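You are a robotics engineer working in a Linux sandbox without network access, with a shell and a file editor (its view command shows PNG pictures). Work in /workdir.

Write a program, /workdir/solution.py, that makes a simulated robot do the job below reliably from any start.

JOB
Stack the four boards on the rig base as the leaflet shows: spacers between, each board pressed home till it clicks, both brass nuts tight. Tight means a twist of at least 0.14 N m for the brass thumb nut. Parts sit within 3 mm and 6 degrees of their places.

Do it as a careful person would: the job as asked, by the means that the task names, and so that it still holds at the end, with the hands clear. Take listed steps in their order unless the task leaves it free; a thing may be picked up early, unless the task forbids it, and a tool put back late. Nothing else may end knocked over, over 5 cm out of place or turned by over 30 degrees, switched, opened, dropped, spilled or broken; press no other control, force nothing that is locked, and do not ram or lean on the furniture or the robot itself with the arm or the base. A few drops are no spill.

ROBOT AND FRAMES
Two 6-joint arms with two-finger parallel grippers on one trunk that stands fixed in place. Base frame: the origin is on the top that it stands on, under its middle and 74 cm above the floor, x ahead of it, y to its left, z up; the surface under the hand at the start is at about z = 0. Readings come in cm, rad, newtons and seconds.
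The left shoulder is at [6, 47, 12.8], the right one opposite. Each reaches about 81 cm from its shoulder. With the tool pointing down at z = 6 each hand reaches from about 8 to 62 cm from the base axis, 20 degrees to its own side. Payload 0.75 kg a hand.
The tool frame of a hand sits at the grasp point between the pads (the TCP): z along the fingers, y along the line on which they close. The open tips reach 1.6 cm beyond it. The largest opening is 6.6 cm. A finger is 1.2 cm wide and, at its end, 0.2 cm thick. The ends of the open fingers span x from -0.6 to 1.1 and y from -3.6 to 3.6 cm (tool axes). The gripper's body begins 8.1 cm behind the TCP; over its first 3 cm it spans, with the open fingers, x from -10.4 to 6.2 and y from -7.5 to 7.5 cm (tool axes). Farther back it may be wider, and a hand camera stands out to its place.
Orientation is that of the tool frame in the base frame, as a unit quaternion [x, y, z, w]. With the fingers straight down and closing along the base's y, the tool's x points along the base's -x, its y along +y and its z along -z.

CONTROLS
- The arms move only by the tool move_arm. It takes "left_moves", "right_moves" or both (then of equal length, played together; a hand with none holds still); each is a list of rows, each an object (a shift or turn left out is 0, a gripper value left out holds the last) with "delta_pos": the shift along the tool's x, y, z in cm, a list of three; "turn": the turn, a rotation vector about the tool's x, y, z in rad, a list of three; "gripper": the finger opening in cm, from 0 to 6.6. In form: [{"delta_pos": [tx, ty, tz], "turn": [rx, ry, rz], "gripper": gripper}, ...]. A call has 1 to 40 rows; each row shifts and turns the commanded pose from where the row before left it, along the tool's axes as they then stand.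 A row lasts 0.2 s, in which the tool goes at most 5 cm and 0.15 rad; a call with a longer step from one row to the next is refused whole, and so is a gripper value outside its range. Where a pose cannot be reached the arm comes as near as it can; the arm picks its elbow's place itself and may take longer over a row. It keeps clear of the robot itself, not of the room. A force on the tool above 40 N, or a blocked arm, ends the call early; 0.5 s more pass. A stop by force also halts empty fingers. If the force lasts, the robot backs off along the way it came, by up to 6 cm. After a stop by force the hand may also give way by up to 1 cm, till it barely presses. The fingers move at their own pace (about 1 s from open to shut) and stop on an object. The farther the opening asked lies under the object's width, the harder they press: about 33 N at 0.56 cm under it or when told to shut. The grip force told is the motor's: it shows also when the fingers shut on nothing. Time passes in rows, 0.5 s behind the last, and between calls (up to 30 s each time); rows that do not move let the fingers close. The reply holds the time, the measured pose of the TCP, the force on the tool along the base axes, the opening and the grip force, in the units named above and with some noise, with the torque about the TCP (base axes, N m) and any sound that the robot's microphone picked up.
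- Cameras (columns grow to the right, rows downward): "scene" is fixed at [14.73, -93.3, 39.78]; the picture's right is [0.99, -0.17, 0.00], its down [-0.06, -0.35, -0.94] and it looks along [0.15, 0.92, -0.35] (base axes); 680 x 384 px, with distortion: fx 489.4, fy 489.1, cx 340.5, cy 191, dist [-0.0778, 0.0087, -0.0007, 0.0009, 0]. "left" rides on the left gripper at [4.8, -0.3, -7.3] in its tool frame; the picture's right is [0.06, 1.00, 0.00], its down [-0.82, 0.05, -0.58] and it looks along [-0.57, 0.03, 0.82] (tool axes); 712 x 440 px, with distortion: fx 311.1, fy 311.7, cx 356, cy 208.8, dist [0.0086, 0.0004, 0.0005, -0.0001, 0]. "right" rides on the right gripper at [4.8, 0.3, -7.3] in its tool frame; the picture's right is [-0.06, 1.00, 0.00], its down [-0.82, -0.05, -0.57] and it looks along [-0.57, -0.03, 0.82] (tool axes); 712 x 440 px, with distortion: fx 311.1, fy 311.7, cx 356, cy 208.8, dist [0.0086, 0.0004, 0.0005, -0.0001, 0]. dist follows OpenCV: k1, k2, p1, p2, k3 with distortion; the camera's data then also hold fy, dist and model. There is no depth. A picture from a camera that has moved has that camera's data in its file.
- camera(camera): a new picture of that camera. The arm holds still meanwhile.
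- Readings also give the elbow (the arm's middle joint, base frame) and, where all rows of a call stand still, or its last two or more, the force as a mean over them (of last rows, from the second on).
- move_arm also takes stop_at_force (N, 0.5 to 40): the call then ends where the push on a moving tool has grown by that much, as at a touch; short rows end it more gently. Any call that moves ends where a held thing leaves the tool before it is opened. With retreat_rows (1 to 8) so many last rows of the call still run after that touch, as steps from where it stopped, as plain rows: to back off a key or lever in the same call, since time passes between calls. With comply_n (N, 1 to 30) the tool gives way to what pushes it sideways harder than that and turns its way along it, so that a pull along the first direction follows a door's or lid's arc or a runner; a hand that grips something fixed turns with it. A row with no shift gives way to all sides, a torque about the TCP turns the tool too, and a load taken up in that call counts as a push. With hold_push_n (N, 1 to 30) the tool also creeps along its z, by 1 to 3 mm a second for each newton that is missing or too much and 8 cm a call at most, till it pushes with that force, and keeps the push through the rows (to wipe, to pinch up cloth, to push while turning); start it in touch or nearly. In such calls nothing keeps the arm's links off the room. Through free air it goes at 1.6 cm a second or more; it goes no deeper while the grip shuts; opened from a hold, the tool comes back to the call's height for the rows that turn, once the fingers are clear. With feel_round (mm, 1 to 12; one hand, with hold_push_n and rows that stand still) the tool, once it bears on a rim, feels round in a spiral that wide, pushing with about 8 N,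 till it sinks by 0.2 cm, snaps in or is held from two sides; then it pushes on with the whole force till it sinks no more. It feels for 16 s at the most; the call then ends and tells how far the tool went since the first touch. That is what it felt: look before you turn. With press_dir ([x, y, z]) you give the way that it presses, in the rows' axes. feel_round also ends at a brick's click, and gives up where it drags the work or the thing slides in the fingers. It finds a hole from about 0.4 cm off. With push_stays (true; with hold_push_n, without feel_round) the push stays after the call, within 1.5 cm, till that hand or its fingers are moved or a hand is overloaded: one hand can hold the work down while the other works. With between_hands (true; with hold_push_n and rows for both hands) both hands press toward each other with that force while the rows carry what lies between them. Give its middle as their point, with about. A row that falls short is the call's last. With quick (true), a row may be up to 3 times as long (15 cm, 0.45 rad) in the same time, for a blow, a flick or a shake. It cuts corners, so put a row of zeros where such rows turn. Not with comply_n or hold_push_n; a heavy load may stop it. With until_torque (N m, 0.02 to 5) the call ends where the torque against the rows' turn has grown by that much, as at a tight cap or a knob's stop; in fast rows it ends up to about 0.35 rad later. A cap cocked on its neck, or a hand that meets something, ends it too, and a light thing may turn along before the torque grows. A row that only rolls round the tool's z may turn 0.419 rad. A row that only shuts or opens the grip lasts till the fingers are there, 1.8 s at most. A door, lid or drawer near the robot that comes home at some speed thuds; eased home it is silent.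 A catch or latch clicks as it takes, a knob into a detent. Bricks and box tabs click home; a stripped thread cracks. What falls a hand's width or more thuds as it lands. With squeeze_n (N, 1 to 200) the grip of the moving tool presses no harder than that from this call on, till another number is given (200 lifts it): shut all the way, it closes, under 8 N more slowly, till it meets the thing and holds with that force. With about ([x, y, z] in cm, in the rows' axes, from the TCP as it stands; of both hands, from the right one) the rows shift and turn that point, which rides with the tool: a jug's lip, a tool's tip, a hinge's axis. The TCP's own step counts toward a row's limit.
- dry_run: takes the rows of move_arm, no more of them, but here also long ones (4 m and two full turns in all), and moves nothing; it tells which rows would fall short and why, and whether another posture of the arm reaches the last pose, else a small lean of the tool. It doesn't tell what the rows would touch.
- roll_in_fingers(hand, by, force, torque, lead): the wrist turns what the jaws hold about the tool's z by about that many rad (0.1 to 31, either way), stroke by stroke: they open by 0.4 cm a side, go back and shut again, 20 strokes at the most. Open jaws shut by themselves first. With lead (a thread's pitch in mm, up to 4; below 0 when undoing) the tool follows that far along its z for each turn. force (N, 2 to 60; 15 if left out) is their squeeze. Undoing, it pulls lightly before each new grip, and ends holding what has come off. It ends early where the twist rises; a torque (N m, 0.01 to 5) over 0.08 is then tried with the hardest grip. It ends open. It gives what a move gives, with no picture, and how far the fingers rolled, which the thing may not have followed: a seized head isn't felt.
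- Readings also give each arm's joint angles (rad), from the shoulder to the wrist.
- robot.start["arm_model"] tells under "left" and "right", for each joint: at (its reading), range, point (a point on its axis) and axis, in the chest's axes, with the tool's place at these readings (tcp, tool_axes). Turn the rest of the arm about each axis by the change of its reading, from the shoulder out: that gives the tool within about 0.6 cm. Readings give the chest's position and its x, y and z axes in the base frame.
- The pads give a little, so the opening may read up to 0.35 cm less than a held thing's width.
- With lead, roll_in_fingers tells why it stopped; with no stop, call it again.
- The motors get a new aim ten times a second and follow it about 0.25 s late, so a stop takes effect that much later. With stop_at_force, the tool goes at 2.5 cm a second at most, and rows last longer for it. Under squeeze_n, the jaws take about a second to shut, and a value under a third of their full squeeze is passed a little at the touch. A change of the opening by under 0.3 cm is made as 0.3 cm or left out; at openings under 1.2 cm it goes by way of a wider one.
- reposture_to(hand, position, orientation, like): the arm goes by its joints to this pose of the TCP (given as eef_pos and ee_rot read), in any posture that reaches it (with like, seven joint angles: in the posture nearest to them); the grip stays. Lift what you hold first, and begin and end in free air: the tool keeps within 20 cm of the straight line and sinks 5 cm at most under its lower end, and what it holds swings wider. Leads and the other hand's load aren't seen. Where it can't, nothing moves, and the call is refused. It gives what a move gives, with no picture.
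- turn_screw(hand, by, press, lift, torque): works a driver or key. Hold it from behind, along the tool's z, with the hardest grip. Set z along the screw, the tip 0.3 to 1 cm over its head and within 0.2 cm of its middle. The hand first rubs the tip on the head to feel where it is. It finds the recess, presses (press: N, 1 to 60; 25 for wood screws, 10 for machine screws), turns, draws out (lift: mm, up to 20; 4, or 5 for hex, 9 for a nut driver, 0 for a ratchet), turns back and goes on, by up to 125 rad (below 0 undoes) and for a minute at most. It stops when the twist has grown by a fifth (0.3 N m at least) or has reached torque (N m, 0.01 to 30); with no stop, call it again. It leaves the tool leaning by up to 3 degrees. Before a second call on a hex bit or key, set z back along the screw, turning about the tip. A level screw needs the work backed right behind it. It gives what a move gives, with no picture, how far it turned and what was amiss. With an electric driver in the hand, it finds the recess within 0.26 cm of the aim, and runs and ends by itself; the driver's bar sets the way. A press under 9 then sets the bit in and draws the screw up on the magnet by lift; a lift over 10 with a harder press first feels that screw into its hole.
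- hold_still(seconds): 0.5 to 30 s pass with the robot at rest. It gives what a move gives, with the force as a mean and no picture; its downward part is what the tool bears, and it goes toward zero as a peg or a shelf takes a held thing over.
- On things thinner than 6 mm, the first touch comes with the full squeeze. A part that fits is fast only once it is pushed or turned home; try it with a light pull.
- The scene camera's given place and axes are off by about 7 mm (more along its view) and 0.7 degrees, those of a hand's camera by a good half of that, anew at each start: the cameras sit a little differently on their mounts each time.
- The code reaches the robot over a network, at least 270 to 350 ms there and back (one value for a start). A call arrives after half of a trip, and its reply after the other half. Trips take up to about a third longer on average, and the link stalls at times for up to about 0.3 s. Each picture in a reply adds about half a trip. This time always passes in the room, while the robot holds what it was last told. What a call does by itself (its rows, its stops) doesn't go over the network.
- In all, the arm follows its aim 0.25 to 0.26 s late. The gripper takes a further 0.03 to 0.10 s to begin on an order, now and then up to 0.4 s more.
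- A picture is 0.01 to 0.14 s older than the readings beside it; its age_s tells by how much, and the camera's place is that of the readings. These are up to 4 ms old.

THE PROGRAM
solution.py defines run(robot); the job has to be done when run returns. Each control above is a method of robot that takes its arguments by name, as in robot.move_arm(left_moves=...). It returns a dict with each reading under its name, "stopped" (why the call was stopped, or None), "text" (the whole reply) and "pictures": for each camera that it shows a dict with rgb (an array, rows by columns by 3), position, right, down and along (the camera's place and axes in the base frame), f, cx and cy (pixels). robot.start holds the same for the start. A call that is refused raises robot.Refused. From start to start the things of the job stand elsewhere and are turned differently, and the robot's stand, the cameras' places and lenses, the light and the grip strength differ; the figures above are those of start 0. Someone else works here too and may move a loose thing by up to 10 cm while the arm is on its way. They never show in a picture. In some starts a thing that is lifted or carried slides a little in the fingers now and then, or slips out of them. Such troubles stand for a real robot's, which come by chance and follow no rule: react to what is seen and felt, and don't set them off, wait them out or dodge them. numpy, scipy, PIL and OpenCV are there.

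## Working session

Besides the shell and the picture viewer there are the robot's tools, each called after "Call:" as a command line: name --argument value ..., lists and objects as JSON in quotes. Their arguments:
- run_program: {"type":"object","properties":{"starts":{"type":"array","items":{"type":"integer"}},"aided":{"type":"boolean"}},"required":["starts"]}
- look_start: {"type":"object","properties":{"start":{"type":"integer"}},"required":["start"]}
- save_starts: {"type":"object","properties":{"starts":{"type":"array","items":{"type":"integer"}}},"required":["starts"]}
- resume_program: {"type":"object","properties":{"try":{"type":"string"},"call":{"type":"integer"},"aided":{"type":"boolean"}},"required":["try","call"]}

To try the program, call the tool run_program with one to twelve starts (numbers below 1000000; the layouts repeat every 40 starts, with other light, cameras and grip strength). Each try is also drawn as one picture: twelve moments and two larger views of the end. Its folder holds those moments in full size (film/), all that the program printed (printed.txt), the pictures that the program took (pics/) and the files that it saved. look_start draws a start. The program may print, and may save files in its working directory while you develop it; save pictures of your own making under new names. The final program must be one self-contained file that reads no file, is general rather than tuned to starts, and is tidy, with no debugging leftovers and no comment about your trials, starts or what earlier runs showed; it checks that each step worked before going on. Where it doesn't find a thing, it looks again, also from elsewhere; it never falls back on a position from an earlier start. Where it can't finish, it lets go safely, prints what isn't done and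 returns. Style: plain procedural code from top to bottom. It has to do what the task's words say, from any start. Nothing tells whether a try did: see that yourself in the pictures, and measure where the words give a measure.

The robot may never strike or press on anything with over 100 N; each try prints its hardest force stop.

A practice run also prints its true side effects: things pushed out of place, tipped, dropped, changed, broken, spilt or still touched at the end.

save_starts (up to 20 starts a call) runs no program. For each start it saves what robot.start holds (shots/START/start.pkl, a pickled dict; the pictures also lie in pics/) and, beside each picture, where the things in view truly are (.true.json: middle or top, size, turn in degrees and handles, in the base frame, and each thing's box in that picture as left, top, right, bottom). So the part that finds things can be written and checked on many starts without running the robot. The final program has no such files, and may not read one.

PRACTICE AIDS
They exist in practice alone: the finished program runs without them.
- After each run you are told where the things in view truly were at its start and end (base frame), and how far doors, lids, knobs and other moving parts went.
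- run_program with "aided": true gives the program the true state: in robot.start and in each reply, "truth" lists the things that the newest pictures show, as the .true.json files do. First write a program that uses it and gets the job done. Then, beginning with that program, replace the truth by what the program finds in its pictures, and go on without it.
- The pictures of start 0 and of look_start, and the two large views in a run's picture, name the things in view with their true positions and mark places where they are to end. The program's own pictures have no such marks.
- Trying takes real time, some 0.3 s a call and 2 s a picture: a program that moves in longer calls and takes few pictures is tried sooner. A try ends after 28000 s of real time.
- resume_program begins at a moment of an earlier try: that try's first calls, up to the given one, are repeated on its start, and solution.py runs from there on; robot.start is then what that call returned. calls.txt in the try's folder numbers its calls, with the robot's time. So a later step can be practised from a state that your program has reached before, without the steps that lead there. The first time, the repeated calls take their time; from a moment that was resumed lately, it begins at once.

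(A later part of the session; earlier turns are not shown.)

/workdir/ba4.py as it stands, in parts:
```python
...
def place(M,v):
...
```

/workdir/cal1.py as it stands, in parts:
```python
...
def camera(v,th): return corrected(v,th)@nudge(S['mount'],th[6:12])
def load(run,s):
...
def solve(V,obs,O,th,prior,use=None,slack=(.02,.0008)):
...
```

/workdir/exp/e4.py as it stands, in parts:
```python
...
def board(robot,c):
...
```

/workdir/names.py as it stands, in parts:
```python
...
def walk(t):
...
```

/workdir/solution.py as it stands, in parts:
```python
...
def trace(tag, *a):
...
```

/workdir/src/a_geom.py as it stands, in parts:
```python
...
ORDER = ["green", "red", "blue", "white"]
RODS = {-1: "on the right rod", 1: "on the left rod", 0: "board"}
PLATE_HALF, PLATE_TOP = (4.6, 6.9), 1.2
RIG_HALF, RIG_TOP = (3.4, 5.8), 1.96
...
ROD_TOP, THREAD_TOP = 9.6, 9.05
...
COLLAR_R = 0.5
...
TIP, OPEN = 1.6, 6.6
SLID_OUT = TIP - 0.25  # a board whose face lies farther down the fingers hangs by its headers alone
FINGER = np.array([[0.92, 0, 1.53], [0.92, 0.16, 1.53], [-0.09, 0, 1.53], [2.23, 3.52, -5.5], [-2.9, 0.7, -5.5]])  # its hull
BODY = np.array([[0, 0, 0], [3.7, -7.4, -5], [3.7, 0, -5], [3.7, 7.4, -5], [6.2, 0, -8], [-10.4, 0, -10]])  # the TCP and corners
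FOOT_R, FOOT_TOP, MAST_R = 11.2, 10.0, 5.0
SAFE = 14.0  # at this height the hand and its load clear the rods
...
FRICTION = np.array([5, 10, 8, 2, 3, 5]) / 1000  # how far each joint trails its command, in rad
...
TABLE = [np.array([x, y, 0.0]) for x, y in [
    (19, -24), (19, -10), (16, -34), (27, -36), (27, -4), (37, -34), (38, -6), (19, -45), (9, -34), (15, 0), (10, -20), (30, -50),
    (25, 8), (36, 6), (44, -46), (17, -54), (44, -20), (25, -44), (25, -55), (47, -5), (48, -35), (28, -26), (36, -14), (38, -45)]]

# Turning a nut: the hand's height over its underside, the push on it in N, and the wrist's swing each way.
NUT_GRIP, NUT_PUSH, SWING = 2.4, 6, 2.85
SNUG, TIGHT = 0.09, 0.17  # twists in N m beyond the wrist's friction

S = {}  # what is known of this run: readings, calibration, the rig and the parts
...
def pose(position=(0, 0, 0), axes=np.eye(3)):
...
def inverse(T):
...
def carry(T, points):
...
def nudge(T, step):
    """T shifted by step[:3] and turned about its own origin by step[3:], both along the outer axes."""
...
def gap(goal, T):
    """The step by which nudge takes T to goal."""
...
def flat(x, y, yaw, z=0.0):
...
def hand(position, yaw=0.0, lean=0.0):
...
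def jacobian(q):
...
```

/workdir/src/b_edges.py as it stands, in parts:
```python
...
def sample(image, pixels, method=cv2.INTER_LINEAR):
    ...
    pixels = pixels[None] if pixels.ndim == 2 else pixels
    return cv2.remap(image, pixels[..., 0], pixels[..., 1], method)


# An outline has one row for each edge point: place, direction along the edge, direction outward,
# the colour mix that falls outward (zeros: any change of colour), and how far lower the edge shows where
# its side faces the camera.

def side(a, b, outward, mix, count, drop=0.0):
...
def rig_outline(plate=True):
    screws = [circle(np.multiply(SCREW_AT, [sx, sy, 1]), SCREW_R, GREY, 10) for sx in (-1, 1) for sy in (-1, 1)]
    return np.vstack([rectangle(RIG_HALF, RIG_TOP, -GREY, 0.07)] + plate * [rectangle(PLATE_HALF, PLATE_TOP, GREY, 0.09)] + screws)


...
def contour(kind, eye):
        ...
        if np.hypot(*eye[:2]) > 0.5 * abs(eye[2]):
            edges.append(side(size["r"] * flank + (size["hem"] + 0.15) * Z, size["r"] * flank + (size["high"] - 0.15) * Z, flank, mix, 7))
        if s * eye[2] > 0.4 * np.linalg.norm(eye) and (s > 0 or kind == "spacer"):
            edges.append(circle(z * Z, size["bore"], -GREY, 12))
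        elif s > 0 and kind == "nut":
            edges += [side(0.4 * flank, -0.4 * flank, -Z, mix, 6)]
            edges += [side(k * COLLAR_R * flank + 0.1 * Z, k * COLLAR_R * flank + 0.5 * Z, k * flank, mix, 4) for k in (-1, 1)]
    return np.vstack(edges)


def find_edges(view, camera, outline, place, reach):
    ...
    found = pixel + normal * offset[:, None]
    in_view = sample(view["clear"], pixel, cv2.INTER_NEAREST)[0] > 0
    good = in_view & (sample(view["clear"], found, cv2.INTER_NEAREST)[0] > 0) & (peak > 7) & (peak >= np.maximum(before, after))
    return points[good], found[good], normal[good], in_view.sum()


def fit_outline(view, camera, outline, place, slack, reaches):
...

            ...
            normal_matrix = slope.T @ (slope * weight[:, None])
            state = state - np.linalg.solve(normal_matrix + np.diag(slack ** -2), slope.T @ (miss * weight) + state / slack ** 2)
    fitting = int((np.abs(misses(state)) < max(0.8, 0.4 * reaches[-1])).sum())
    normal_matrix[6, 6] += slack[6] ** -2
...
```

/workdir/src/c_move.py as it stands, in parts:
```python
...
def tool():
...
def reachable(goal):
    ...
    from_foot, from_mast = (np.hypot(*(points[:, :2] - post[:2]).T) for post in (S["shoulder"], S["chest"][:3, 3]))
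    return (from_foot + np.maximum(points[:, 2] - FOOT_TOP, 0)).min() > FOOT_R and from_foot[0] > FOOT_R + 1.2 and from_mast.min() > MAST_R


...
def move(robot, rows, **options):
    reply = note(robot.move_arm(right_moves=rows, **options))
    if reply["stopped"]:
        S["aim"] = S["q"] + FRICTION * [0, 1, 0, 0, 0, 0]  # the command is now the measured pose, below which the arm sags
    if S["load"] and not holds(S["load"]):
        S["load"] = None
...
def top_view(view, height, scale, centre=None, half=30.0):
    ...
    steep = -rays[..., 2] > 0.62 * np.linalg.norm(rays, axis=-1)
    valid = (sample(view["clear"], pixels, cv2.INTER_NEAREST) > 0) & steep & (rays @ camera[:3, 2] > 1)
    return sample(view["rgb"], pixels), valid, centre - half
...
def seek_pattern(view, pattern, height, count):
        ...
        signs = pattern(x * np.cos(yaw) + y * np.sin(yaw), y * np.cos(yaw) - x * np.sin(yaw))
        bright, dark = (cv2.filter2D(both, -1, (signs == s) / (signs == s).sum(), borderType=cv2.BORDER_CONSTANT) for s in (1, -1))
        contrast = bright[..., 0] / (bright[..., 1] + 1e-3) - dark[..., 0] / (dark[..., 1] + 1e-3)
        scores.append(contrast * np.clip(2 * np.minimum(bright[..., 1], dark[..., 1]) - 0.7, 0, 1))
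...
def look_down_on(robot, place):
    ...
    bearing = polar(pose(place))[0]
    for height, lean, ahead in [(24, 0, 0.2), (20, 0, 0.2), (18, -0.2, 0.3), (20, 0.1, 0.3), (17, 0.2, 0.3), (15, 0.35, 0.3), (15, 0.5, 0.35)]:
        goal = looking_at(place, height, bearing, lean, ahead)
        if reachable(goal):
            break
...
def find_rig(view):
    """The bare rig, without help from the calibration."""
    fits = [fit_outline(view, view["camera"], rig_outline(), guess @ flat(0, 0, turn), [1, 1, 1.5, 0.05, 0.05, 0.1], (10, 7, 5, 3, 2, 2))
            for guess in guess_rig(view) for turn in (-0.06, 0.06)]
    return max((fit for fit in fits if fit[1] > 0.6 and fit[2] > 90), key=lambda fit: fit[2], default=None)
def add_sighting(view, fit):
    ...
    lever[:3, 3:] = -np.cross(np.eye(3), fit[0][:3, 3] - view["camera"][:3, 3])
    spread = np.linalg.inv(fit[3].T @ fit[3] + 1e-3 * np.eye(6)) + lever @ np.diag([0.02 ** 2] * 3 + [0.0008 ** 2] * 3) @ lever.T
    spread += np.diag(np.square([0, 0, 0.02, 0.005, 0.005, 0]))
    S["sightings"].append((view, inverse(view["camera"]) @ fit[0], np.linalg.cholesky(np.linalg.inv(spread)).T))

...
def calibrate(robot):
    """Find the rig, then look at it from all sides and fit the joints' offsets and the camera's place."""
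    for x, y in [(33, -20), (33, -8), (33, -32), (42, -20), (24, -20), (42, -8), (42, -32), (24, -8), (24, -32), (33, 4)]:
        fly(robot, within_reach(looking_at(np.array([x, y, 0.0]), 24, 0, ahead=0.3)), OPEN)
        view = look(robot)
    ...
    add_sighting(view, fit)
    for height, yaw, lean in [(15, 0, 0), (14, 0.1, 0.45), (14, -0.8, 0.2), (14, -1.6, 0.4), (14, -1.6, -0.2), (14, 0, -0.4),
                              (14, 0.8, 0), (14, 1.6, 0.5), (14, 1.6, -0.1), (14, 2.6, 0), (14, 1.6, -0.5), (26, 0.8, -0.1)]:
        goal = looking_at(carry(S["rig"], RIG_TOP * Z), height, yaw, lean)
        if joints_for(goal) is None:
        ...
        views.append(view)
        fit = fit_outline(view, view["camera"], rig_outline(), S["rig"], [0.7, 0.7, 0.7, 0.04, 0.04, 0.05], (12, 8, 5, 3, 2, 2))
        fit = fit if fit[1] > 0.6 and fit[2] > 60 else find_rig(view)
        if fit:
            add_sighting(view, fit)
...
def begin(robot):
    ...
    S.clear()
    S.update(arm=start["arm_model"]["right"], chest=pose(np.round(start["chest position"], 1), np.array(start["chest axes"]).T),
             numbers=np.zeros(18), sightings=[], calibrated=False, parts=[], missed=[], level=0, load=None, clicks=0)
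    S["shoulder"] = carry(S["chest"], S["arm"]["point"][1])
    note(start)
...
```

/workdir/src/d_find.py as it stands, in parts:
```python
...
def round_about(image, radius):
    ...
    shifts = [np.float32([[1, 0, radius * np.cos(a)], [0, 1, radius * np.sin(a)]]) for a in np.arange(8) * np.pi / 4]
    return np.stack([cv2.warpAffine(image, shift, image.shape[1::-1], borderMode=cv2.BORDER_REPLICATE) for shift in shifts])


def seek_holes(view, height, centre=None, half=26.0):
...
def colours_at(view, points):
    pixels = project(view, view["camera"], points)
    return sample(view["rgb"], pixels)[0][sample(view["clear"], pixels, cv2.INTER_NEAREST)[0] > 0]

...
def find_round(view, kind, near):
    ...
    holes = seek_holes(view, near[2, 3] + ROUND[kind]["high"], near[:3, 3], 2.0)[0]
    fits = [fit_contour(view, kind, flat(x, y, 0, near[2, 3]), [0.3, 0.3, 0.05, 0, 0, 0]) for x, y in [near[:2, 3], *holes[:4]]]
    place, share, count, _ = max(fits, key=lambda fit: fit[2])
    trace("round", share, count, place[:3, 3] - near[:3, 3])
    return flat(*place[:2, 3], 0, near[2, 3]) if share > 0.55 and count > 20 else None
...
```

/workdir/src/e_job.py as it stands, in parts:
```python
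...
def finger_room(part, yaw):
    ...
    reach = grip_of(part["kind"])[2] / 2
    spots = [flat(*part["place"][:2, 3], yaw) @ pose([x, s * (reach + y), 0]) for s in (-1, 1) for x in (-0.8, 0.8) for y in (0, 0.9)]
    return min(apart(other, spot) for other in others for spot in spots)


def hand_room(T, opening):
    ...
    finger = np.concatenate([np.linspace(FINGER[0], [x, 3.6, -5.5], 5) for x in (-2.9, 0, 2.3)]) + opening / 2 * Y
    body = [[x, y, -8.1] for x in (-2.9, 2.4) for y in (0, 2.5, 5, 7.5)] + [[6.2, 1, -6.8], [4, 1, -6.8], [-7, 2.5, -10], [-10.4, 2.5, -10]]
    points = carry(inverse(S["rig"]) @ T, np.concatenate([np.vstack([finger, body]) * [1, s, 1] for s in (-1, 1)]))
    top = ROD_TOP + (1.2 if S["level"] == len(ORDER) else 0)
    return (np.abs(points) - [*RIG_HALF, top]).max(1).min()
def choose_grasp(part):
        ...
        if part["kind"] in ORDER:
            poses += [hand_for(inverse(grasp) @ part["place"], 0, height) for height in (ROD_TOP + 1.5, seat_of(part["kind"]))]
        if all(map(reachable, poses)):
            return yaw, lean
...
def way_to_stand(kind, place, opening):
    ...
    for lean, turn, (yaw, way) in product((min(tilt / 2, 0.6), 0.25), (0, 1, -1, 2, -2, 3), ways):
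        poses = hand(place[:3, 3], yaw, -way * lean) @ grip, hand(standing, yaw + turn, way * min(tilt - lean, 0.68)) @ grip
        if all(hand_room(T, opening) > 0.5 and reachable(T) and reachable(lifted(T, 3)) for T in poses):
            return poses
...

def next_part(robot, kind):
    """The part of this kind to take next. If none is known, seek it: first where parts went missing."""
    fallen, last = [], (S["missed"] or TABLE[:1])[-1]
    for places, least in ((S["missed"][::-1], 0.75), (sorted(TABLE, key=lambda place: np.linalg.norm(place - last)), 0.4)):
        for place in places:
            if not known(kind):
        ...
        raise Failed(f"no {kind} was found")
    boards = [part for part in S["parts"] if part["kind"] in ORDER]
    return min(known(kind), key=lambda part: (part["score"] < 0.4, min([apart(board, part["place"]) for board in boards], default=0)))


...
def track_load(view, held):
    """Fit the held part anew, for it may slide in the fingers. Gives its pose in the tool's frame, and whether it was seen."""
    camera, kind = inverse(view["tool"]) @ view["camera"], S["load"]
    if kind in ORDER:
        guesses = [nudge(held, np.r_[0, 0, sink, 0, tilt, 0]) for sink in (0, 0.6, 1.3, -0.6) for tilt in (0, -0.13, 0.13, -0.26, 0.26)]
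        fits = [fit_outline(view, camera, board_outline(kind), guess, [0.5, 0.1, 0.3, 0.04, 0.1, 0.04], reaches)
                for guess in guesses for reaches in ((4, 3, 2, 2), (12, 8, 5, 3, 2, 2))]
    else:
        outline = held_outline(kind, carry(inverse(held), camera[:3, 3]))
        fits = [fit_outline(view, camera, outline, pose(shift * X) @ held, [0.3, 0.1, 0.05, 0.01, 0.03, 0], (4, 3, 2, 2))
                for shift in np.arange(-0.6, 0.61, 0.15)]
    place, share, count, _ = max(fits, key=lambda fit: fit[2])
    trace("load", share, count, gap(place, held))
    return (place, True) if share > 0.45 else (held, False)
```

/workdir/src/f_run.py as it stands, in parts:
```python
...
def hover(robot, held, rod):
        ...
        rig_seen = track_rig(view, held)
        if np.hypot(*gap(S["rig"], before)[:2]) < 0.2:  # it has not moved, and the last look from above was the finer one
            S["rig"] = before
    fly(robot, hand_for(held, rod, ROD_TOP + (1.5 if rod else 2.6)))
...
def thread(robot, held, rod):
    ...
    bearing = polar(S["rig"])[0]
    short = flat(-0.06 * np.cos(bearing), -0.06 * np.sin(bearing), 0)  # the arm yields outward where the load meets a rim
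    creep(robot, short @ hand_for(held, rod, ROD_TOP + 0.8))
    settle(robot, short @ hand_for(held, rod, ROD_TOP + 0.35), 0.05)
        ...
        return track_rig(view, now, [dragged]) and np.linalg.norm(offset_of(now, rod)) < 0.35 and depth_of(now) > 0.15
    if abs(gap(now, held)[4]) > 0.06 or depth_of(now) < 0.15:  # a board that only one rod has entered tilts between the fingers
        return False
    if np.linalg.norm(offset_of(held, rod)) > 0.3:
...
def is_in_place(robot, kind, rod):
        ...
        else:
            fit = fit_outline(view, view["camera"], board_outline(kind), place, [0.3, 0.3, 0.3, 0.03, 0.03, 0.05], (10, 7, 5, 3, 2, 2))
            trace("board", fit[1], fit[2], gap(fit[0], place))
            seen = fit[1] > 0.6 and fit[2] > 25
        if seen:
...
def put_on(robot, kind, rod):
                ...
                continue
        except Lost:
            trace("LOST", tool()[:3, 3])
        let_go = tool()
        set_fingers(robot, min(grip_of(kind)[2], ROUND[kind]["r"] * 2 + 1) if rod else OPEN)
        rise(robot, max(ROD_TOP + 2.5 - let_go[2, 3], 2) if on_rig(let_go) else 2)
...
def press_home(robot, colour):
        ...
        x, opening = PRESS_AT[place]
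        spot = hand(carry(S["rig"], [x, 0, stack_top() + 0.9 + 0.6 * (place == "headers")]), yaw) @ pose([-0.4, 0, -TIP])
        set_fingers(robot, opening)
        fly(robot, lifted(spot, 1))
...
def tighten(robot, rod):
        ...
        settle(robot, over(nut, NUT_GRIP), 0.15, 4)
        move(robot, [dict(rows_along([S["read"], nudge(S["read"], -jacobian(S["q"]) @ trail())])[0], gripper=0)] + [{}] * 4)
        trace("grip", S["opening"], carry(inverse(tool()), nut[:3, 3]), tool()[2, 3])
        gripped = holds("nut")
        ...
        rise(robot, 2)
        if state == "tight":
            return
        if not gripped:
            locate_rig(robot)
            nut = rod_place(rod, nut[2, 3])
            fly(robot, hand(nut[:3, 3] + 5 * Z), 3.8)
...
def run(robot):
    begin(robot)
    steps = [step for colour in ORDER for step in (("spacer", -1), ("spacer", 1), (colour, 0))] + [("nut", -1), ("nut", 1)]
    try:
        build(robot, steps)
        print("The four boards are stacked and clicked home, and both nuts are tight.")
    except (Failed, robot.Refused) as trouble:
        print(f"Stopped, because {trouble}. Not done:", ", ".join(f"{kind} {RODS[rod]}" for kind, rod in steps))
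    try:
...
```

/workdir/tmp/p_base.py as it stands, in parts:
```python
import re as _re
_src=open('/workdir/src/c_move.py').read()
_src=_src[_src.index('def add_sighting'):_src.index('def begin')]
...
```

```bash
cd /workdir; cp -r src tmp/src_before_tidy; cat > tmp/tidy.py <<'E'
def sub(p, pairs):
    s = open(p).read()
    for a, b in pairs:
        assert s.count(a) == 1, (p, a)
        s = s.replace(a, b)
    open(p, 'w').write(s)

sub('src/a_geom.py', [
('''FINGER = np.array([[0.92, 0, 1.53], [0.92, 0.16, 1.53], [-0.09, 0, 1.53], [2.23, 3.52, -5.5], [-2.9, 0.7, -5.5]])  # its hull
BODY = np.array([[0, 0, 0], [3.7, -7.4, -5], [3.7, 0, -5], [3.7, 7.4, -5], [6.2, 0, -8], [-10.4, 0, -10]])  # the TCP and corners
''', '''# In the tool's frame: the hull of a finger, and the TCP with the corners of the gripper's body.
FINGER = np.array([[0.92, 0, 1.53], [0.92, 0.16, 1.53], [-0.09, 0, 1.53], [2.23, 3.52, -5.5], [-2.9, 0.7, -5.5]])
BODY = np.array([[0, 0, 0], [3.7, -7.4, -5], [3.7, 0, -5], [3.7, 7.4, -5], [6.2, 0, -8], [-10.4, 0, -10]])
'''),
('''    (19, -24), (19, -10), (16, -34), (27, -36), (27, -4), (37, -34), (38, -6), (19, -45), (9, -34), (15, 0), (10, -20), (30, -50),
    (25, 8), (36, 6), (44, -46), (17, -54), (44, -20), (25, -44), (25, -55), (47, -5), (48, -35), (28, -26), (36, -14), (38, -45)]]
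''', '''    (19, -24), (19, -10), (16, -34), (27, -36), (27, -4), (37, -34), (38, -6), (19, -45),
    (9, -34), (15, 0), (10, -20), (30, -50), (25, 8), (36, 6), (44, -46), (17, -54),
    (44, -20), (25, -44), (25, -55), (47, -5), (48, -35), (28, -26), (36, -14), (38, -45)]]
# Views of the rig for the calibration: the hand's height, yaw and lean.
RIG_VIEWS = [(15, 0, 0), (14, 0.1, 0.45), (14, -0.8, 0.2), (14, -1.6, 0.4), (14, -1.6, -0.2), (14, 0, -0.4),
             (14, 0.8, 0), (14, 1.6, 0.5), (14, 1.6, -0.1), (14, 2.6, 0), (14, 1.6, -0.5), (26, 0.8, -0.1)]
'''),
])
sub('src/b_edges.py', [
('''    return np.vstack([rectangle(RIG_HALF, RIG_TOP, -GREY, 0.07)] + plate * [rectangle(PLATE_HALF, PLATE_TOP, GREY, 0.09)] + screws)
''', '''    frame = [rectangle(PLATE_HALF, PLATE_TOP, GREY, 0.09)] if plate else []
    return np.vstack([rectangle(RIG_HALF, RIG_TOP, -GREY, 0.07)] + frame + screws)
'''),
('''            edges.append(side(size["r"] * flank + (size["hem"] + 0.15) * Z, size["r"] * flank + (size["high"] - 0.15) * Z, flank, mix, 7))
''', '''            wall = size["r"] * flank
            edges.append(side(wall + (size["hem"] + 0.15) * Z, wall + (size["high"] - 0.15) * Z, flank, mix, 7))
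'''),
('''            edges += [side(0.4 * flank, -0.4 * flank, -Z, mix, 6)]
            edges += [side(k * COLLAR_R * flank + 0.1 * Z, k * COLLAR_R * flank + 0.5 * Z, k * flank, mix, 4) for k in (-1, 1)]
''', '''            edges.append(side(0.4 * flank, -0.4 * flank, -Z, mix, 6))
            edges += [side(COLLAR_R * out + 0.1 * Z, COLLAR_R * out + 0.5 * Z, out, mix, 4) for out in (-flank, flank)]
'''),
('''    in_view = sample(view["clear"], pixel, cv2.INTER_NEAREST)[0] > 0
    good = in_view & (sample(view["clear"], found, cv2.INTER_NEAREST)[0] > 0) & (peak > 7) & (peak >= np.maximum(before, after))
''', '''    in_view = is_clear(view, pixel)[0]
    good = in_view & is_clear(view, found)[0] & (peak > 7) & (peak >= np.maximum(before, after))
'''),
('''    return cv2.remap(image, pixels[..., 0], pixels[..., 1], method)
''', '''    return cv2.remap(image, pixels[..., 0], pixels[..., 1], method)


def is_clear(view, pixels):
    return sample(view["clear"], pixels, cv2.INTER_NEAREST) > 0
'''),
('''            state = state - np.linalg.solve(normal_matrix + np.diag(slack ** -2), slope.T @ (miss * weight) + state / slack ** 2)
''', '''            pull = slope.T @ (miss * weight) + state / slack ** 2
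            state = state - np.linalg.solve(normal_matrix + np.diag(slack ** -2), pull)
'''),
])
sub('src/c_move.py', [
('''    return (from_foot + np.maximum(points[:, 2] - FOOT_TOP, 0)).min() > FOOT_R and from_foot[0] > FOOT_R + 1.2 and from_mast.min() > MAST_R
''', '''    clear_of_foot = (from_foot + np.maximum(points[:, 2] - FOOT_TOP, 0)).min() > FOOT_R and from_foot[0] > FOOT_R + 1.2
    return clear_of_foot and from_mast.min() > MAST_R
'''),
('''    if reply["stopped"]:
        S["aim"] = S["q"] + FRICTION * [0, 1, 0, 0, 0, 0]  # the command is now the measured pose, below which the arm sags
''', '''    if reply["stopped"]:  # the command is now the measured pose, below which the arm sags
        S["aim"] = S["q"] + FRICTION * [0, 1, 0, 0, 0, 0]
'''),
('''(sample(view["clear"], pixels, cv2.INTER_NEAREST) > 0) & steep''', '''is_clear(view, pixels) & steep'''),
('''        bright, dark = (cv2.filter2D(both, -1, (signs == s) / (signs == s).sum(), borderType=cv2.BORDER_CONSTANT) for s in (1, -1))
''', '''        bright, dark = (cv2.filter2D(both, -1, mask / mask.sum(), borderType=cv2.BORDER_CONSTANT)
                        for mask in (signs == 1, signs == -1))
'''),
('''    for height, lean, ahead in [(24, 0, 0.2), (20, 0, 0.2), (18, -0.2, 0.3), (20, 0.1, 0.3), (17, 0.2, 0.3), (15, 0.35, 0.3), (15, 0.5, 0.35)]:
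''', '''    for height, lean, ahead in [(24, 0, 0.2), (20, 0, 0.2), (18, -0.2, 0.3), (20, 0.1, 0.3),
                                (17, 0.2, 0.3), (15, 0.35, 0.3), (15, 0.5, 0.35)]:
'''),
('''    fits = [fit_outline(view, view["camera"], rig_outline(), guess @ flat(0, 0, turn), [1, 1, 1.5, 0.05, 0.05, 0.1], (10, 7, 5, 3, 2, 2))
''', '''    slack, reaches = [1, 1, 1.5, 0.05, 0.05, 0.1], (10, 7, 5, 3, 2, 2)
    fits = [fit_outline(view, view["camera"], rig_outline(), guess @ flat(0, 0, turn), slack, reaches)
'''),
('''    spread = np.linalg.inv(fit[3].T @ fit[3] + 1e-3 * np.eye(6)) + lever @ np.diag([0.02 ** 2] * 3 + [0.0008 ** 2] * 3) @ lever.T
''', '''    spread = np.linalg.inv(fit[3].T @ fit[3] + 1e-3 * np.eye(6))
    spread += lever @ np.diag([0.02 ** 2] * 3 + [0.0008 ** 2] * 3) @ lever.T
'''),
('''    for x, y in [(33, -20), (33, -8), (33, -32), (42, -20), (24, -20), (42, -8), (42, -32), (24, -8), (24, -32), (33, 4)]:
''', '''    for x, y in product((33, 42, 24), (-20, -8, -32, 4)):
'''),
('''    for height, yaw, lean in [(15, 0, 0), (14, 0.1, 0.45), (14, -0.8, 0.2), (14, -1.6, 0.4), (14, -1.6, -0.2), (14, 0, -0.4),
                              (14, 0.8, 0), (14, 1.6, 0.5), (14, 1.6, -0.1), (14, 2.6, 0), (14, 1.6, -0.5), (26, 0.8, -0.1)]:
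''', '''    for height, yaw, lean in RIG_VIEWS:
'''),
('''        fit = fit_outline(view, view["camera"], rig_outline(), S["rig"], [0.7, 0.7, 0.7, 0.04, 0.04, 0.05], (12, 8, 5, 3, 2, 2))
''', '''        fit = fit_outline(view, view["camera"], rig_outline(), S["rig"],
                          [0.7, 0.7, 0.7, 0.04, 0.04, 0.05], (12, 8, 5, 3, 2, 2))
'''),
('''    S.update(arm=start["arm_model"]["right"], chest=pose(np.round(start["chest position"], 1), np.array(start["chest axes"]).T),
             numbers=np.zeros(18), sightings=[], calibrated=False, parts=[], missed=[], level=0, load=None, clicks=0)
''', '''    S.update(numbers=np.zeros(18), sightings=[], calibrated=False, parts=[], missed=[], level=0, load=None, clicks=0)
    S["arm"] = start["arm_model"]["right"]
    S["chest"] = pose(np.round(start["chest position"], 1), np.array(start["chest axes"]).T)
'''),
])
sub('src/d_find.py', [
('''    return np.stack([cv2.warpAffine(image, shift, image.shape[1::-1], borderMode=cv2.BORDER_REPLICATE) for shift in shifts])
''', '''    return np.stack([cv2.warpAffine(image, shift, image.shape[1::-1], borderMode=cv2.BORDER_REPLICATE)
                     for shift in shifts])
'''),
('''[sample(view["clear"], pixels, cv2.INTER_NEAREST)[0] > 0]''', '''[is_clear(view, pixels)[0]]'''),
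('''    fits = [fit_contour(view, kind, flat(x, y, 0, near[2, 3]), [0.3, 0.3, 0.05, 0, 0, 0]) for x, y in [near[:2, 3], *holes[:4]]]
''', '''    fits = [fit_contour(view, kind, flat(x, y, 0, near[2, 3]), [0.3, 0.3, 0.05, 0, 0, 0])
            for x, y in [near[:2, 3], *holes[:4]]]
'''),
])
sub('src/e_job.py', [
('''    spots = [flat(*part["place"][:2, 3], yaw) @ pose([x, s * (reach + y), 0]) for s in (-1, 1) for x in (-0.8, 0.8) for y in (0, 0.9)]
''', '''    spots = [flat(*part["place"][:2, 3], yaw) @ pose([x, s * (reach + y), 0])
             for s, x, y in product((-1, 1), (-0.8, 0.8), (0, 0.9))]
'''),
('''    body = [[x, y, -8.1] for x in (-2.9, 2.4) for y in (0, 2.5, 5, 7.5)] + [[6.2, 1, -6.8], [4, 1, -6.8], [-7, 2.5, -10], [-10.4, 2.5, -10]]
''', '''    body = [[x, y, -8.1] for x in (-2.9, 2.4) for y in (0, 2.5, 5, 7.5)]
    body += [[6.2, 1, -6.8], [4, 1, -6.8], [-7, 2.5, -10], [-10.4, 2.5, -10]]
'''),
('''            poses += [hand_for(inverse(grasp) @ part["place"], 0, height) for height in (ROD_TOP + 1.5, seat_of(part["kind"]))]
''', '''            held = inverse(grasp) @ part["place"]
            poses += [hand_for(held, 0, height) for height in (ROD_TOP + 2.6, seat_of(part["kind"]))]
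'''),
('''        poses = hand(place[:3, 3], yaw, -way * lean) @ grip, hand(standing, yaw + turn, way * min(tilt - lean, 0.68)) @ grip
''', '''        poses = (hand(place[:3, 3], yaw, -way * lean) @ grip,
                 hand(standing, yaw + turn, way * min(tilt - lean, 0.68)) @ grip)
'''),
('''    for places, least in ((S["missed"][::-1], 0.75), (sorted(TABLE, key=lambda place: np.linalg.norm(place - last)), 0.4)):
''', '''    everywhere = sorted(TABLE, key=lambda place: np.linalg.norm(place - last))
    for places, least in ((S["missed"][::-1], 0.75), (everywhere, 0.4)):
'''),
('''    boards = [part for part in S["parts"] if part["kind"] in ORDER]
    return min(known(kind), key=lambda part: (part["score"] < 0.4, min([apart(board, part["place"]) for board in boards], default=0)))
''', '''    return min(known(kind), key=lambda part: (part["score"] < 0.4, from_boards(part)))
'''),
('''def next_part(robot, kind):
''', '''def from_boards(part):
    """How far a part is from the nearest loose board; the nearest go first, to make room for the fingers."""
    return min([apart(board, part["place"]) for board in S["parts"] if board["kind"] in ORDER], default=0)


def next_part(robot, kind):
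'''),
('''    """Fit the held part anew, for it may slide in the fingers. Gives its pose in the tool's frame, and whether it was seen."""
''', '''    """Fit the held part anew, for it may slide. Gives its pose in the tool's frame, and whether it was seen."""
'''),
('''        guesses = [nudge(held, np.r_[0, 0, sink, 0, tilt, 0]) for sink in (0, 0.6, 1.3, -0.6) for tilt in (0, -0.13, 0.13, -0.26, 0.26)]
''', '''        guesses = [nudge(held, np.r_[0, 0, sink, 0, tilt, 0])
                   for sink in (0, 0.6, 1.3, -0.6) for tilt in (0, -0.13, 0.13, -0.26, 0.26)]
'''),
('''        outline = held_outline(kind, carry(inverse(held), camera[:3, 3]))
        fits = [fit_outline(view, camera, outline, pose(shift * X) @ held, [0.3, 0.1, 0.05, 0.01, 0.03, 0], (4, 3, 2, 2))
''', '''        outline, slack = held_outline(kind, carry(inverse(held), camera[:3, 3])), [0.3, 0.1, 0.05, 0.01, 0.03, 0]
        fits = [fit_outline(view, camera, outline, pose(shift * X) @ held, slack, (4, 3, 2, 2))
'''),
('''    place, share, count, _ = max(fits, key=lambda fit: fit[2])
    trace("load", share, count, gap(place, held))
''', '''    place, share, _, _ = max(fits, key=lambda fit: fit[2])
    trace("load", share, max(fit[2] for fit in fits), gap(place, held))
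'''),
])
sub('src/f_run.py', [
('''        if np.hypot(*gap(S["rig"], before)[:2]) < 0.2:  # it has not moved, and the last look from above was the finer one
''', '''        if np.hypot(*gap(S["rig"], before)[:2]) < 0.2:  # it has not moved, and a look from above is the finer one
'''),
('''    short = flat(-0.06 * np.cos(bearing), -0.06 * np.sin(bearing), 0)  # the arm yields outward where the load meets a rim
''', '''    short = flat(-0.06 * np.cos(bearing), -0.06 * np.sin(bearing), 0)  # the arm yields outward at a touch
'''),
('''    if abs(gap(now, held)[4]) > 0.06 or depth_of(now) < 0.15:  # a board that only one rod has entered tilts between the fingers
''', '''    if abs(gap(now, held)[4]) > 0.06 or depth_of(now) < 0.15:  # a board that only one rod has entered tilts
'''),
('''            fit = fit_outline(view, view["camera"], board_outline(kind), place, [0.3, 0.3, 0.3, 0.03, 0.03, 0.05], (10, 7, 5, 3, 2, 2))
''', '''            fit = fit_outline(view, view["camera"], board_outline(kind), place,
                              [0.3, 0.3, 0.3, 0.03, 0.03, 0.05], (10, 7, 5, 3, 2, 2))
'''),
('''        spot = hand(carry(S["rig"], [x, 0, stack_top() + 0.9 + 0.6 * (place == "headers")]), yaw) @ pose([-0.4, 0, -TIP])
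''', '''        height = stack_top() + (1.5 if place == "headers" else 0.9)
        spot = hand(carry(S["rig"], [x, 0, height]), yaw) @ pose([-0.4, 0, -TIP])
'''),
('''        move(robot, [dict(rows_along([S["read"], nudge(S["read"], -jacobian(S["q"]) @ trail())])[0], gripper=0)] + [{}] * 4)
''', '''        unstrained = nudge(S["read"], -jacobian(S["q"]) @ trail())  # so that the arm does not pull at the rig
        move(robot, [dict(rows_along([S["read"], unstrained])[0], gripper=0)] + [{}] * 4)
'''),
('''    steps = [step for colour in ORDER for step in (("spacer", -1), ("spacer", 1), (colour, 0))] + [("nut", -1), ("nut", 1)]
''', '''    steps = [step for colour in ORDER for step in (("spacer", -1), ("spacer", 1), (colour, 0))]
    steps += [("nut", -1), ("nut", 1)]
'''),
('''        except Lost:
            trace("LOST", tool()[:3, 3])
''', '''        except Lost:
            print(f"The {kind} {RODS[rod]} left the fingers.")
            trace("LOST", tool()[:3, 3])
'''),
('''        if state == "tight":
            return
''', '''        if state == "tight":
            twist = np.median(torques[-5:]) - np.median(torques[:10])
            print(f"The nut {RODS[rod]} stands against a twist of {twist:.2f} N m.")
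            return
'''),
('''    except (Failed, robot.Refused) as trouble:
        print(f"Stopped''', '''    except (Failed, robot.Refused, np.linalg.LinAlgError) as trouble:
        print(f"Stopped'''),
])
E
python3 tmp/tidy.py; awk 'length>120 && !/trace\(/ {print FILENAME":"FNR": "$0}' src/*.py
cat > final.sh <<'E'
#!/bin/bash
# final.sh : build solution.py from src without the development traces
cd /workdir; cat src/*.py | grep -v '^ *trace(' > solution.py; python3 names.py solution.py; python3 -c "import runpy;runpy.run_path('solution.py')"
grep -c trace solution.py; wc -l solution.py; cp solution.py tmp/hist/final_$(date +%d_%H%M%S).py
E
chmod +x final.sh; ./final.sh
```

```text
undefined: [] unused: ['run']
1
1376 solution.py
```

```bash
cd /workdir; grep -n trace solution.py; cat > tmp/unused.py <<'E'
import ast,sys
t=ast.parse(open('solution.py').read())
for f in ast.walk(t):
    if isinstance(f,ast.FunctionDef):
        st={n.id for n in ast.walk(f) if isinstance(n,ast.Name) and isinstance(n.ctx,ast.Store)}|{a.arg for a in f.args.args}
        ld={n.id for n in ast.walk(f) if isinstance(n,ast.Name) and isinstance(n.ctx,ast.Load)}
        if st-ld-{'_'}: print(f.name,st-ld-{'_'})
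E
python3 tmp/unused.py; grep -n -i -E "start[0-9 ]|trial|earlier|debug|truth" solution.py; ls shots 2>/dev/null | wc -l
```

```text
75:    sine, cosine = np.linalg.norm(skew), (np.trace(matrix) - 1) / 2
381:    """Poses from start to end, round the shoulder, at most pace cm apart and eased in and out."""
643:    start = np.r_[S["numbers"], S["rig"][:2, 3], yaw_of(S["rig"])]
682:    start = robot.start
39
```

```bash
cd /workdir; ls shots | tr '\n' ' '; ls shots/1 shots/1/pics | head -20; python3 - <<'E'
import json,glob
t=json.load(open(glob.glob('/workdir/shots/1/pics/*scene*.true.json')[0]))
t=t if isinstance(t,list) else t.get('things',t)
print([x for x in t if x['name']=='leaflet'])
E
```

```text
0 1 10 11 12 13 14 16 17 18 19 2 20 21 22 23 24 25 26 27 28 29 3 30 31 32 33 34 35 36 37 38 39 4 5 6 7 8 9 shots/1:
pics
start.pkl

shots/1/pics:
000_left.json
000_left.png
000_left.true.json
000_right.json
000_right.png
000_right.true.json
000_scene.json
000_scene.png
000_scene.true.json
[]
```

```bash
cd /workdir; python3 - <<'E'
import json,glob,cv2,numpy as np
tiles=[]
for s in sorted(map(int,__import__('os').listdir('shots'))):
    best=None
    for cam in ('scene','right'):
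        t=json.load(open(f'shots/{s}/pics/000_{cam}.true.json')); t=t if isinstance(t,list) else list(t.values())[0]
        for x in t:
            if x['name']=='leaflet' and x['centre'][1]<10 and cam=='scene': best=(cam,x)
    if s in(0,2): print(s,best)
    im=cv2.imread(f'shots/{s}/pics/000_scene.png')
    tiles.append(cv2.putText(cv2.resize(im[60:330,410:680],(320,320),interpolation=cv2.INTER_AREA),str(s),(5,20),0,.7,(0,255,255),2))
sel=tiles[::2][:20]
cv2.imwrite('tmp/a.png',np.vstack([np.hstack(sel[i:i+5]) for i in range(0,20,5)]))
E
```

```text
Traceback (most recent call last):
  File "<stdin>", line 7, in <module>
TypeError: 'float' object is not iterable
```

View /workdir/tmp/a.png

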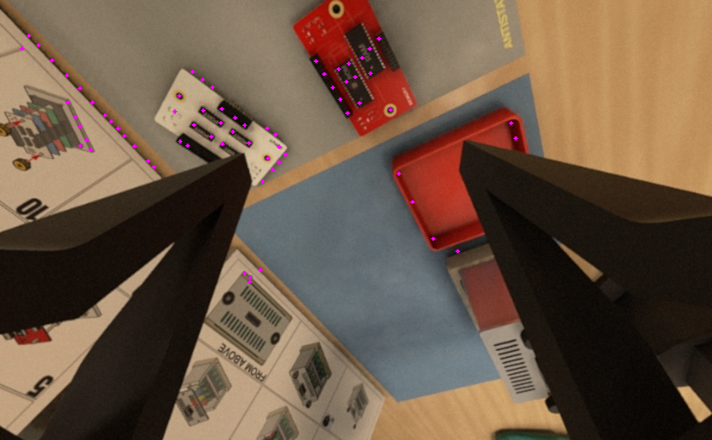

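```bash
cd /workdir; python3 - <<'E'
import json,glob,cv2,numpy as np,os
tiles=[]
for s in sorted(map(int,os.listdir('shots'))):
    im=cv2.imread(f'shots/{s}/pics/000_scene.png')
    tiles.append(cv2.putText(cv2.resize(im[60:330,410:680],(320,320),interpolation=cv2.INTER_CUBIC),str(s),(5,20),0,.7,(0,255,255),2))
sel=tiles[::2][:20]
cv2.imwrite('tmp/a.png',np.vstack([np.hstack(sel[i:i+5]) for i in range(0,20,5)]))
E
```

```text
(no output)
```

View /workdir/tmp/a.png

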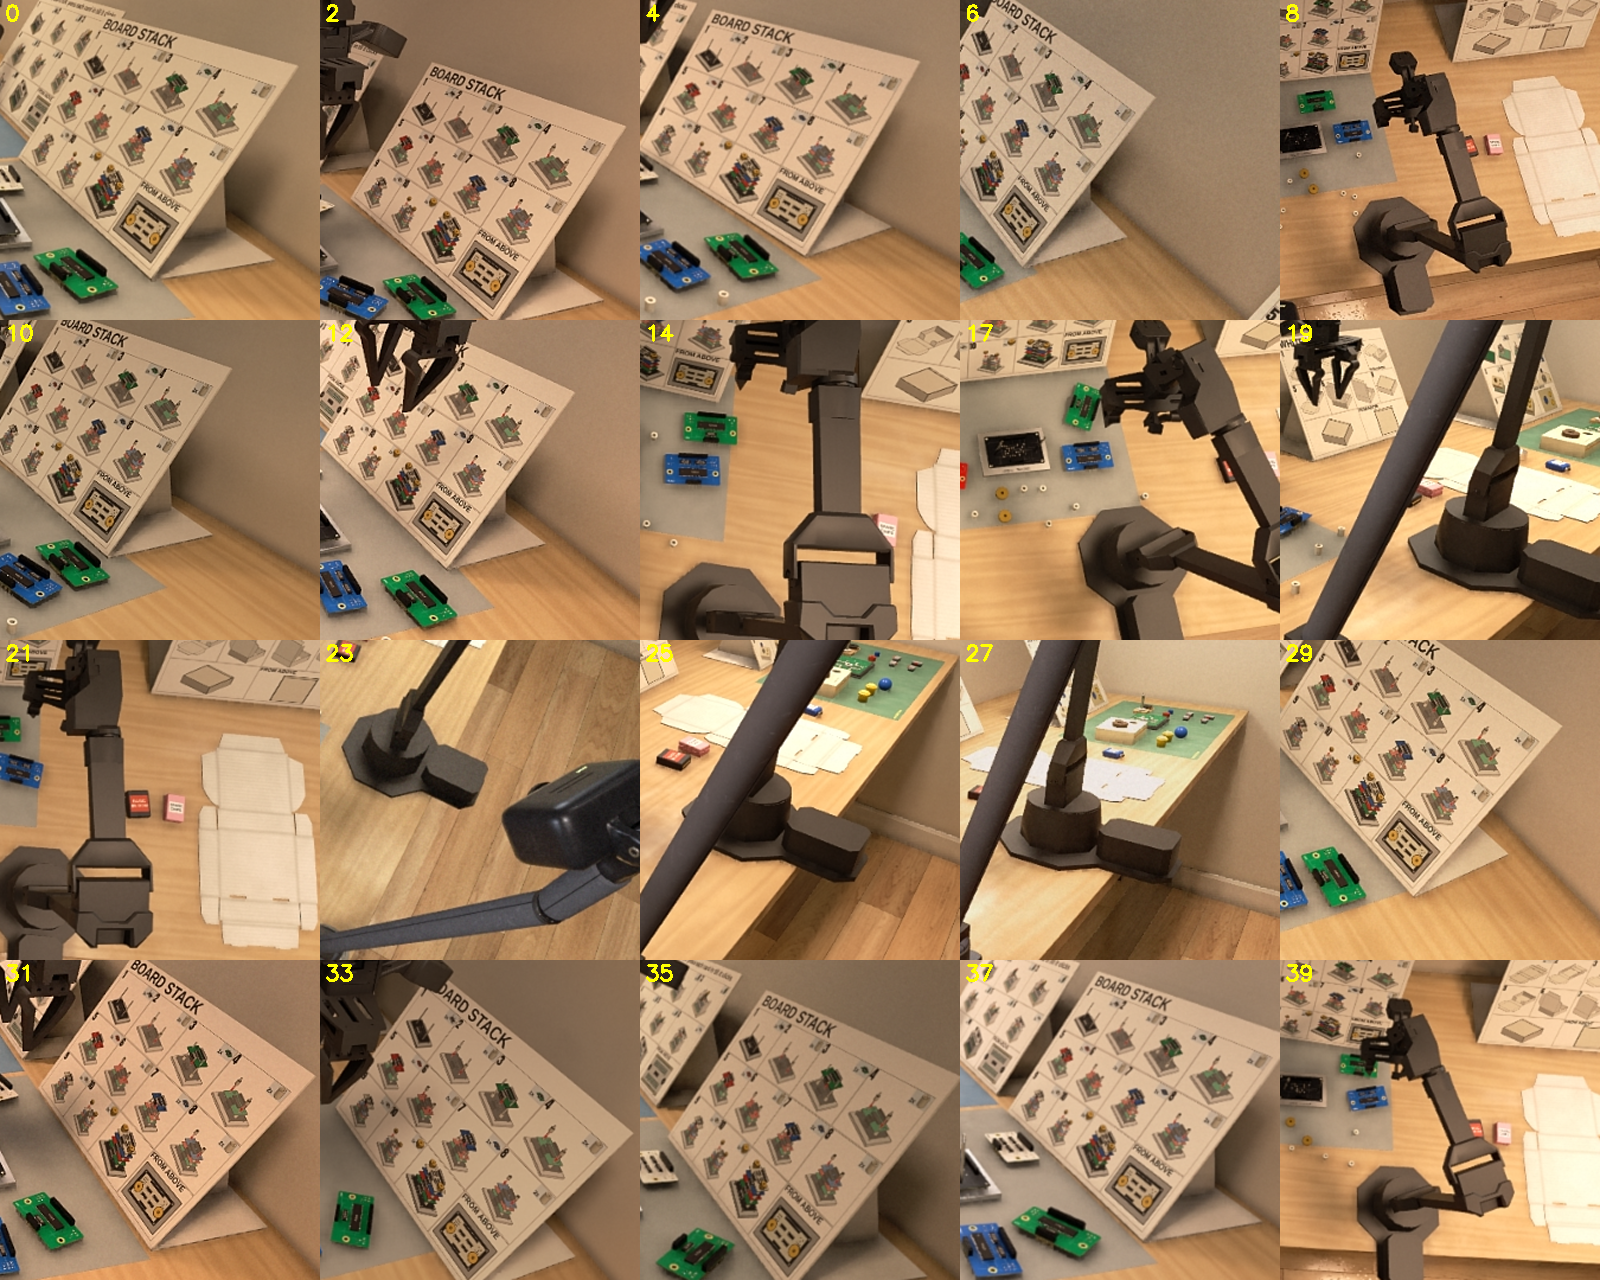

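Call:
run_program --starts '[2015]' --aided false

```text
start 2015: the program ran to its end; ended at 992 s after 508 calls; force stops 0; side effects: none; picture: runs/038_start2015/film.png
truly, at the start (base frame, cm): nylon spacer middle [17.2, -12.9, 0.8], turned -106.0 degrees; nylon spacer middle [22.9, -19.1, 0.8], turned -114.0 degrees; nylon spacer middle [13.5, -14.0, 0.8], turned -58.0 degrees; nylon spacer middle [16.7, -22.9, 0.8], turned -115.0 degrees; nylon spacer middle [13.7, -7.0, 0.8], turned -101.0 degrees; nylon spacer middle [20.0, -29.1, 0.8], turned 128.0 degrees; nylon spacer middle [12.1, 2.7, 0.8], turned 86.0 degrees; nylon spacer middle [16.0, -31.1, 0.8], turned -123.0 degrees; green rig board middle [38.3, -37.1, 1.1], turned -75.0 degrees; red rig board middle [30.6, 0.5, 1.1], turned -89.0 degrees; blue rig board middle [28.5, -38.0, 1.1], turned -84.0 degrees; white rig board middle [40.5, 0.9, 1.1], turned 134.0 degrees; brass thumb nut middle [16.4, -18.3, 0.9], turned -106.0 degrees; brass thumb nut middle [22.3, -12.8, 0.9], turned -90.0 degrees; thumb nut middle [23.0, 41.2, 11.4], turned -90.0 degrees; cage lid middle [23.0, 34.0, 11.5], turned -90.0 degrees
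truly, at the end (base frame, cm): nylon spacer middle [29.8, -21.1, 4.3], turned -180.0 degrees; nylon spacer middle [29.8, -21.1, 6.0], turned -117.0 degrees; nylon spacer middle [29.9, -21.1, 2.6], turned 76.0 degrees; nylon spacer middle [29.8, -21.1, 7.7], turned 30.0 degrees; green rig board middle [30.5, -16.9, 3.5], turned -91.0 degrees; red rig board middle [30.5, -16.9, 5.2], turned -91.0 degrees; blue rig board middle [30.5, -16.9, 6.9], turned -90.0 degrees; white rig board middle [30.5, -16.9, 8.6], turned -90.0 degrees; brass thumb nut middle [29.8, -21.1, 9.5], turned -180.0 degrees; brass thumb nut middle [29.9, -12.7, 9.5], turned -112.0 degrees; thumb nut middle [23.0, 41.2, 11.4], turned -90.0 degrees; cage lid middle [23.0, 34.0, 11.5], turned -90.0 degrees; new card middle [23.0, 35.4, 6.6], turned -90.0 degrees; program card middle [23.0, 32.6, 6.6], turned -90.0 degrees; leaflet middle [59.0, 34.0, 13.3], turned -90.0 degrees; card stand middle [22.0, 49.0, 2.2], turned -90.0 degrees
The nut on the right rod stands against a twist of 0.02 N m.
The nut on the left rod stands against a twist of 0.28 N m.
The four boards are stacked and clicked home, and both nuts are tight.
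```

```bash
cd /workdir; awk '{printf "%s:%s:%s ", $1,$2,substr($4,1,1)} NR%14==0{print ""}' runs/038_start2015/calls.txt | sed -n 22,33p; cat tmp/turns.py; for s in 1083 1291 1332; do grep -B9 "rolled tight" runs/037_start$s/trace.txt | grep inch | awk '{printf "%s ", $4} END{print ""}'; done
```

```text
295:505.3:m 296:506.6:m 297:508.6:m 298:509.8:m 299:511.6:m 300:513.0:m 301:522.0:m 302:522.3:c 303:526.0:m 304:526.4:c 305:528.5:m 306:529.8:m 307:531.0:m 308:532.3:m 
309:534.6:m 310:534.9:c 311:536.9:m 312:539.5:m 313:541.0:m 314:542.5:m 315:542.8:c 316:544.9:m 317:546.3:m 318:547.6:m 319:550.1:m 320:552.5:m 321:554.0:m 322:555.2:m 
323:562.6:m 324:562.9:c 325:564.6:m 326:565.9:m 327:567.6:m 328:569.1:m 329:570.5:m 330:575.0:m 331:575.3:c 332:576.9:m 333:578.2:m 334:579.5:m 335:581.7:m 336:582.9:m 
337:584.6:m 338:586.3:m 339:587.7:m 340:588.1:c 341:590.2:m 342:593.5:m 343:595.0:m 344:595.3:c 345:597.0:m 346:598.8:m 347:600.5:m 348:602.1:m 349:610.4:m 350:611.9:m 
351:613.3:m 352:617.6:m 353:617.9:c 354:619.6:m 355:621.5:m 356:623.1:m 357:624.8:m 358:633.2:m 359:634.7:m 360:636.1:m 361:640.4:m 362:641.7:m 363:642.0:c 364:643.7:m 
365:645.5:m 366:647.2:m 367:649.0:m 368:664.3:m 369:665.7:m 370:667.2:m 371:671.5:m 372:671.8:c 373:673.5:m 374:675.4:m 375:677.0:m 376:678.7:m 377:689.9:m 378:691.4:m 
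379:692.9:m 380:697.2:m 381:698.4:m 382:698.8:c 383:700.4:m 384:701.7:m 385:703.8:m 386:705.4:m 387:707.1:m 388:715.5:m 389:717.0:m 390:718.5:m 391:722.8:m 392:724.0:m 
393:725.3:m 394:725.7:c 395:727.6:m 396:729.4:m 397:731.1:m 398:732.7:m 399:741.2:m 400:742.6:m 401:744.2:m 402:748.5:m 403:749.8:m 404:751.0:m 405:751.3:c 406:753.0:m 
407:754.9:m 408:756.5:m 409:758.2:m 410:765.6:m 411:767.3:m 412:768.9:m 413:770.4:m 414:771.8:m 415:775.6:m 416:775.9:c 417:777.6:m 418:778.9:m 419:780.6:m 420:782.0:m 
421:783.5:m 422:786.2:m 423:786.6:c 424:788.1:m 425:789.4:m 426:791.3:m 427:792.6:m 428:794.2:m 429:795.7:m 430:797.2:m 431:797.5:c 432:799.2:m 433:802.5:m 434:803.9:m 
435:804.3:c 436:806.0:m 437:807.8:m 438:809.5:m 439:811.1:m 440:823.8:m 441:825.2:m 442:826.6:m 443:831.0:m 444:831.4:c 445:833.1:m 446:835.0:m 447:836.7:m 448:838.3:m 
449:846.8:m 450:848.2:m 451:849.7:m 452:854.0:m 453:855.2:m 454:855.5:c 455:857.4:m 456:858.7:m 457:860.0:m 458:861.8:m 459:863.5:m 460:865.2:m 461:876.8:m 462:878.3:m 
import sys,glob,re; sys.path.insert(0,'/workdir')
from dev import *
for d in sorted(glob.glob('runs/'+sys.argv[1])):
    L=loadlog(d); T=open(d+'/trace.txt').read(); out=[]
    for m in re.finditer(r'^(\d+) tighten',T,re.M):
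        n=int(m.group(1)); e=re.search(r'(\d+) rolled tight',T[m.end():])
        if not e: out.append('none'); continue
        def at(n):
            for c in L:
                if c[0]=='call' and c[1]>=n and 'right_eef_pos' in c[4]:
                    t=[x for x in c[4].get('truth',[]) if x['name']=='brass thumb nut' and x['centre'][2]>9 and np.hypot(*(np.array(x['centre'][:2])-c[4]['right_eef_pos'][:2]))<3]
                    r=[x for x in c[4].get('truth',[]) if x['name']=='rig base']
                    if t and r: return t[0]['yaw']-r[0]['yaw']
            return np.nan
        out.append('%.0f'%((at(n)-at(int(e.group(1))+2)+180)%360-180))
    print(d[5:],out,end='; ')
0.04 0.28 0.32 0.28 0.24 0.30 0.23 0.26 0.05 0.03 0.29 0.37 0.26 0.33 
-0.16 -0.08 0.00 0.13 0.21 0.31 0.26 0.04 0.29 0.26 0.24 0.24 0.19 0.18 0.19 
0.12 0.14 0.01 0.14 0.04 -0.03 -0.04 0.17 0.49 -0.09 -0.07 -0.11 -0.06 -0.04 0.10 0.14 0.22 0.38 
```

```bash
cd /workdir; cat > solution.py <<'E'
def run(robot):
    print("at the last step of the first nut:", robot.start["right_ft_torque"], robot.start["right_joint angles"][6])
    for _ in range(3):
        r = robot.move_arm(right_moves=[{"turn": [0, 0, 0.04]}] + [{}] * 3, hold_push_n=6)
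        print(r["right_ft_torque"], r["right_joint angles"][6], [t["yaw"] for t in r.get("truth", []) if "brass" in t["name"] and t["centre"][2] > 9])
    r = robot.move_arm(right_moves=[{"delta_pos": [0, 0, -0.6]}, {"gripper": 3.8}, {"delta_pos": [0, 0, -2]}])
    for _ in range(2):
        r = robot.move_arm(right_moves=[{"turn": [0, 0, 0.06]}] + [{}] * 3)
        print("free:", r["right_ft_torque"])
E
```

```text
(no output)
```

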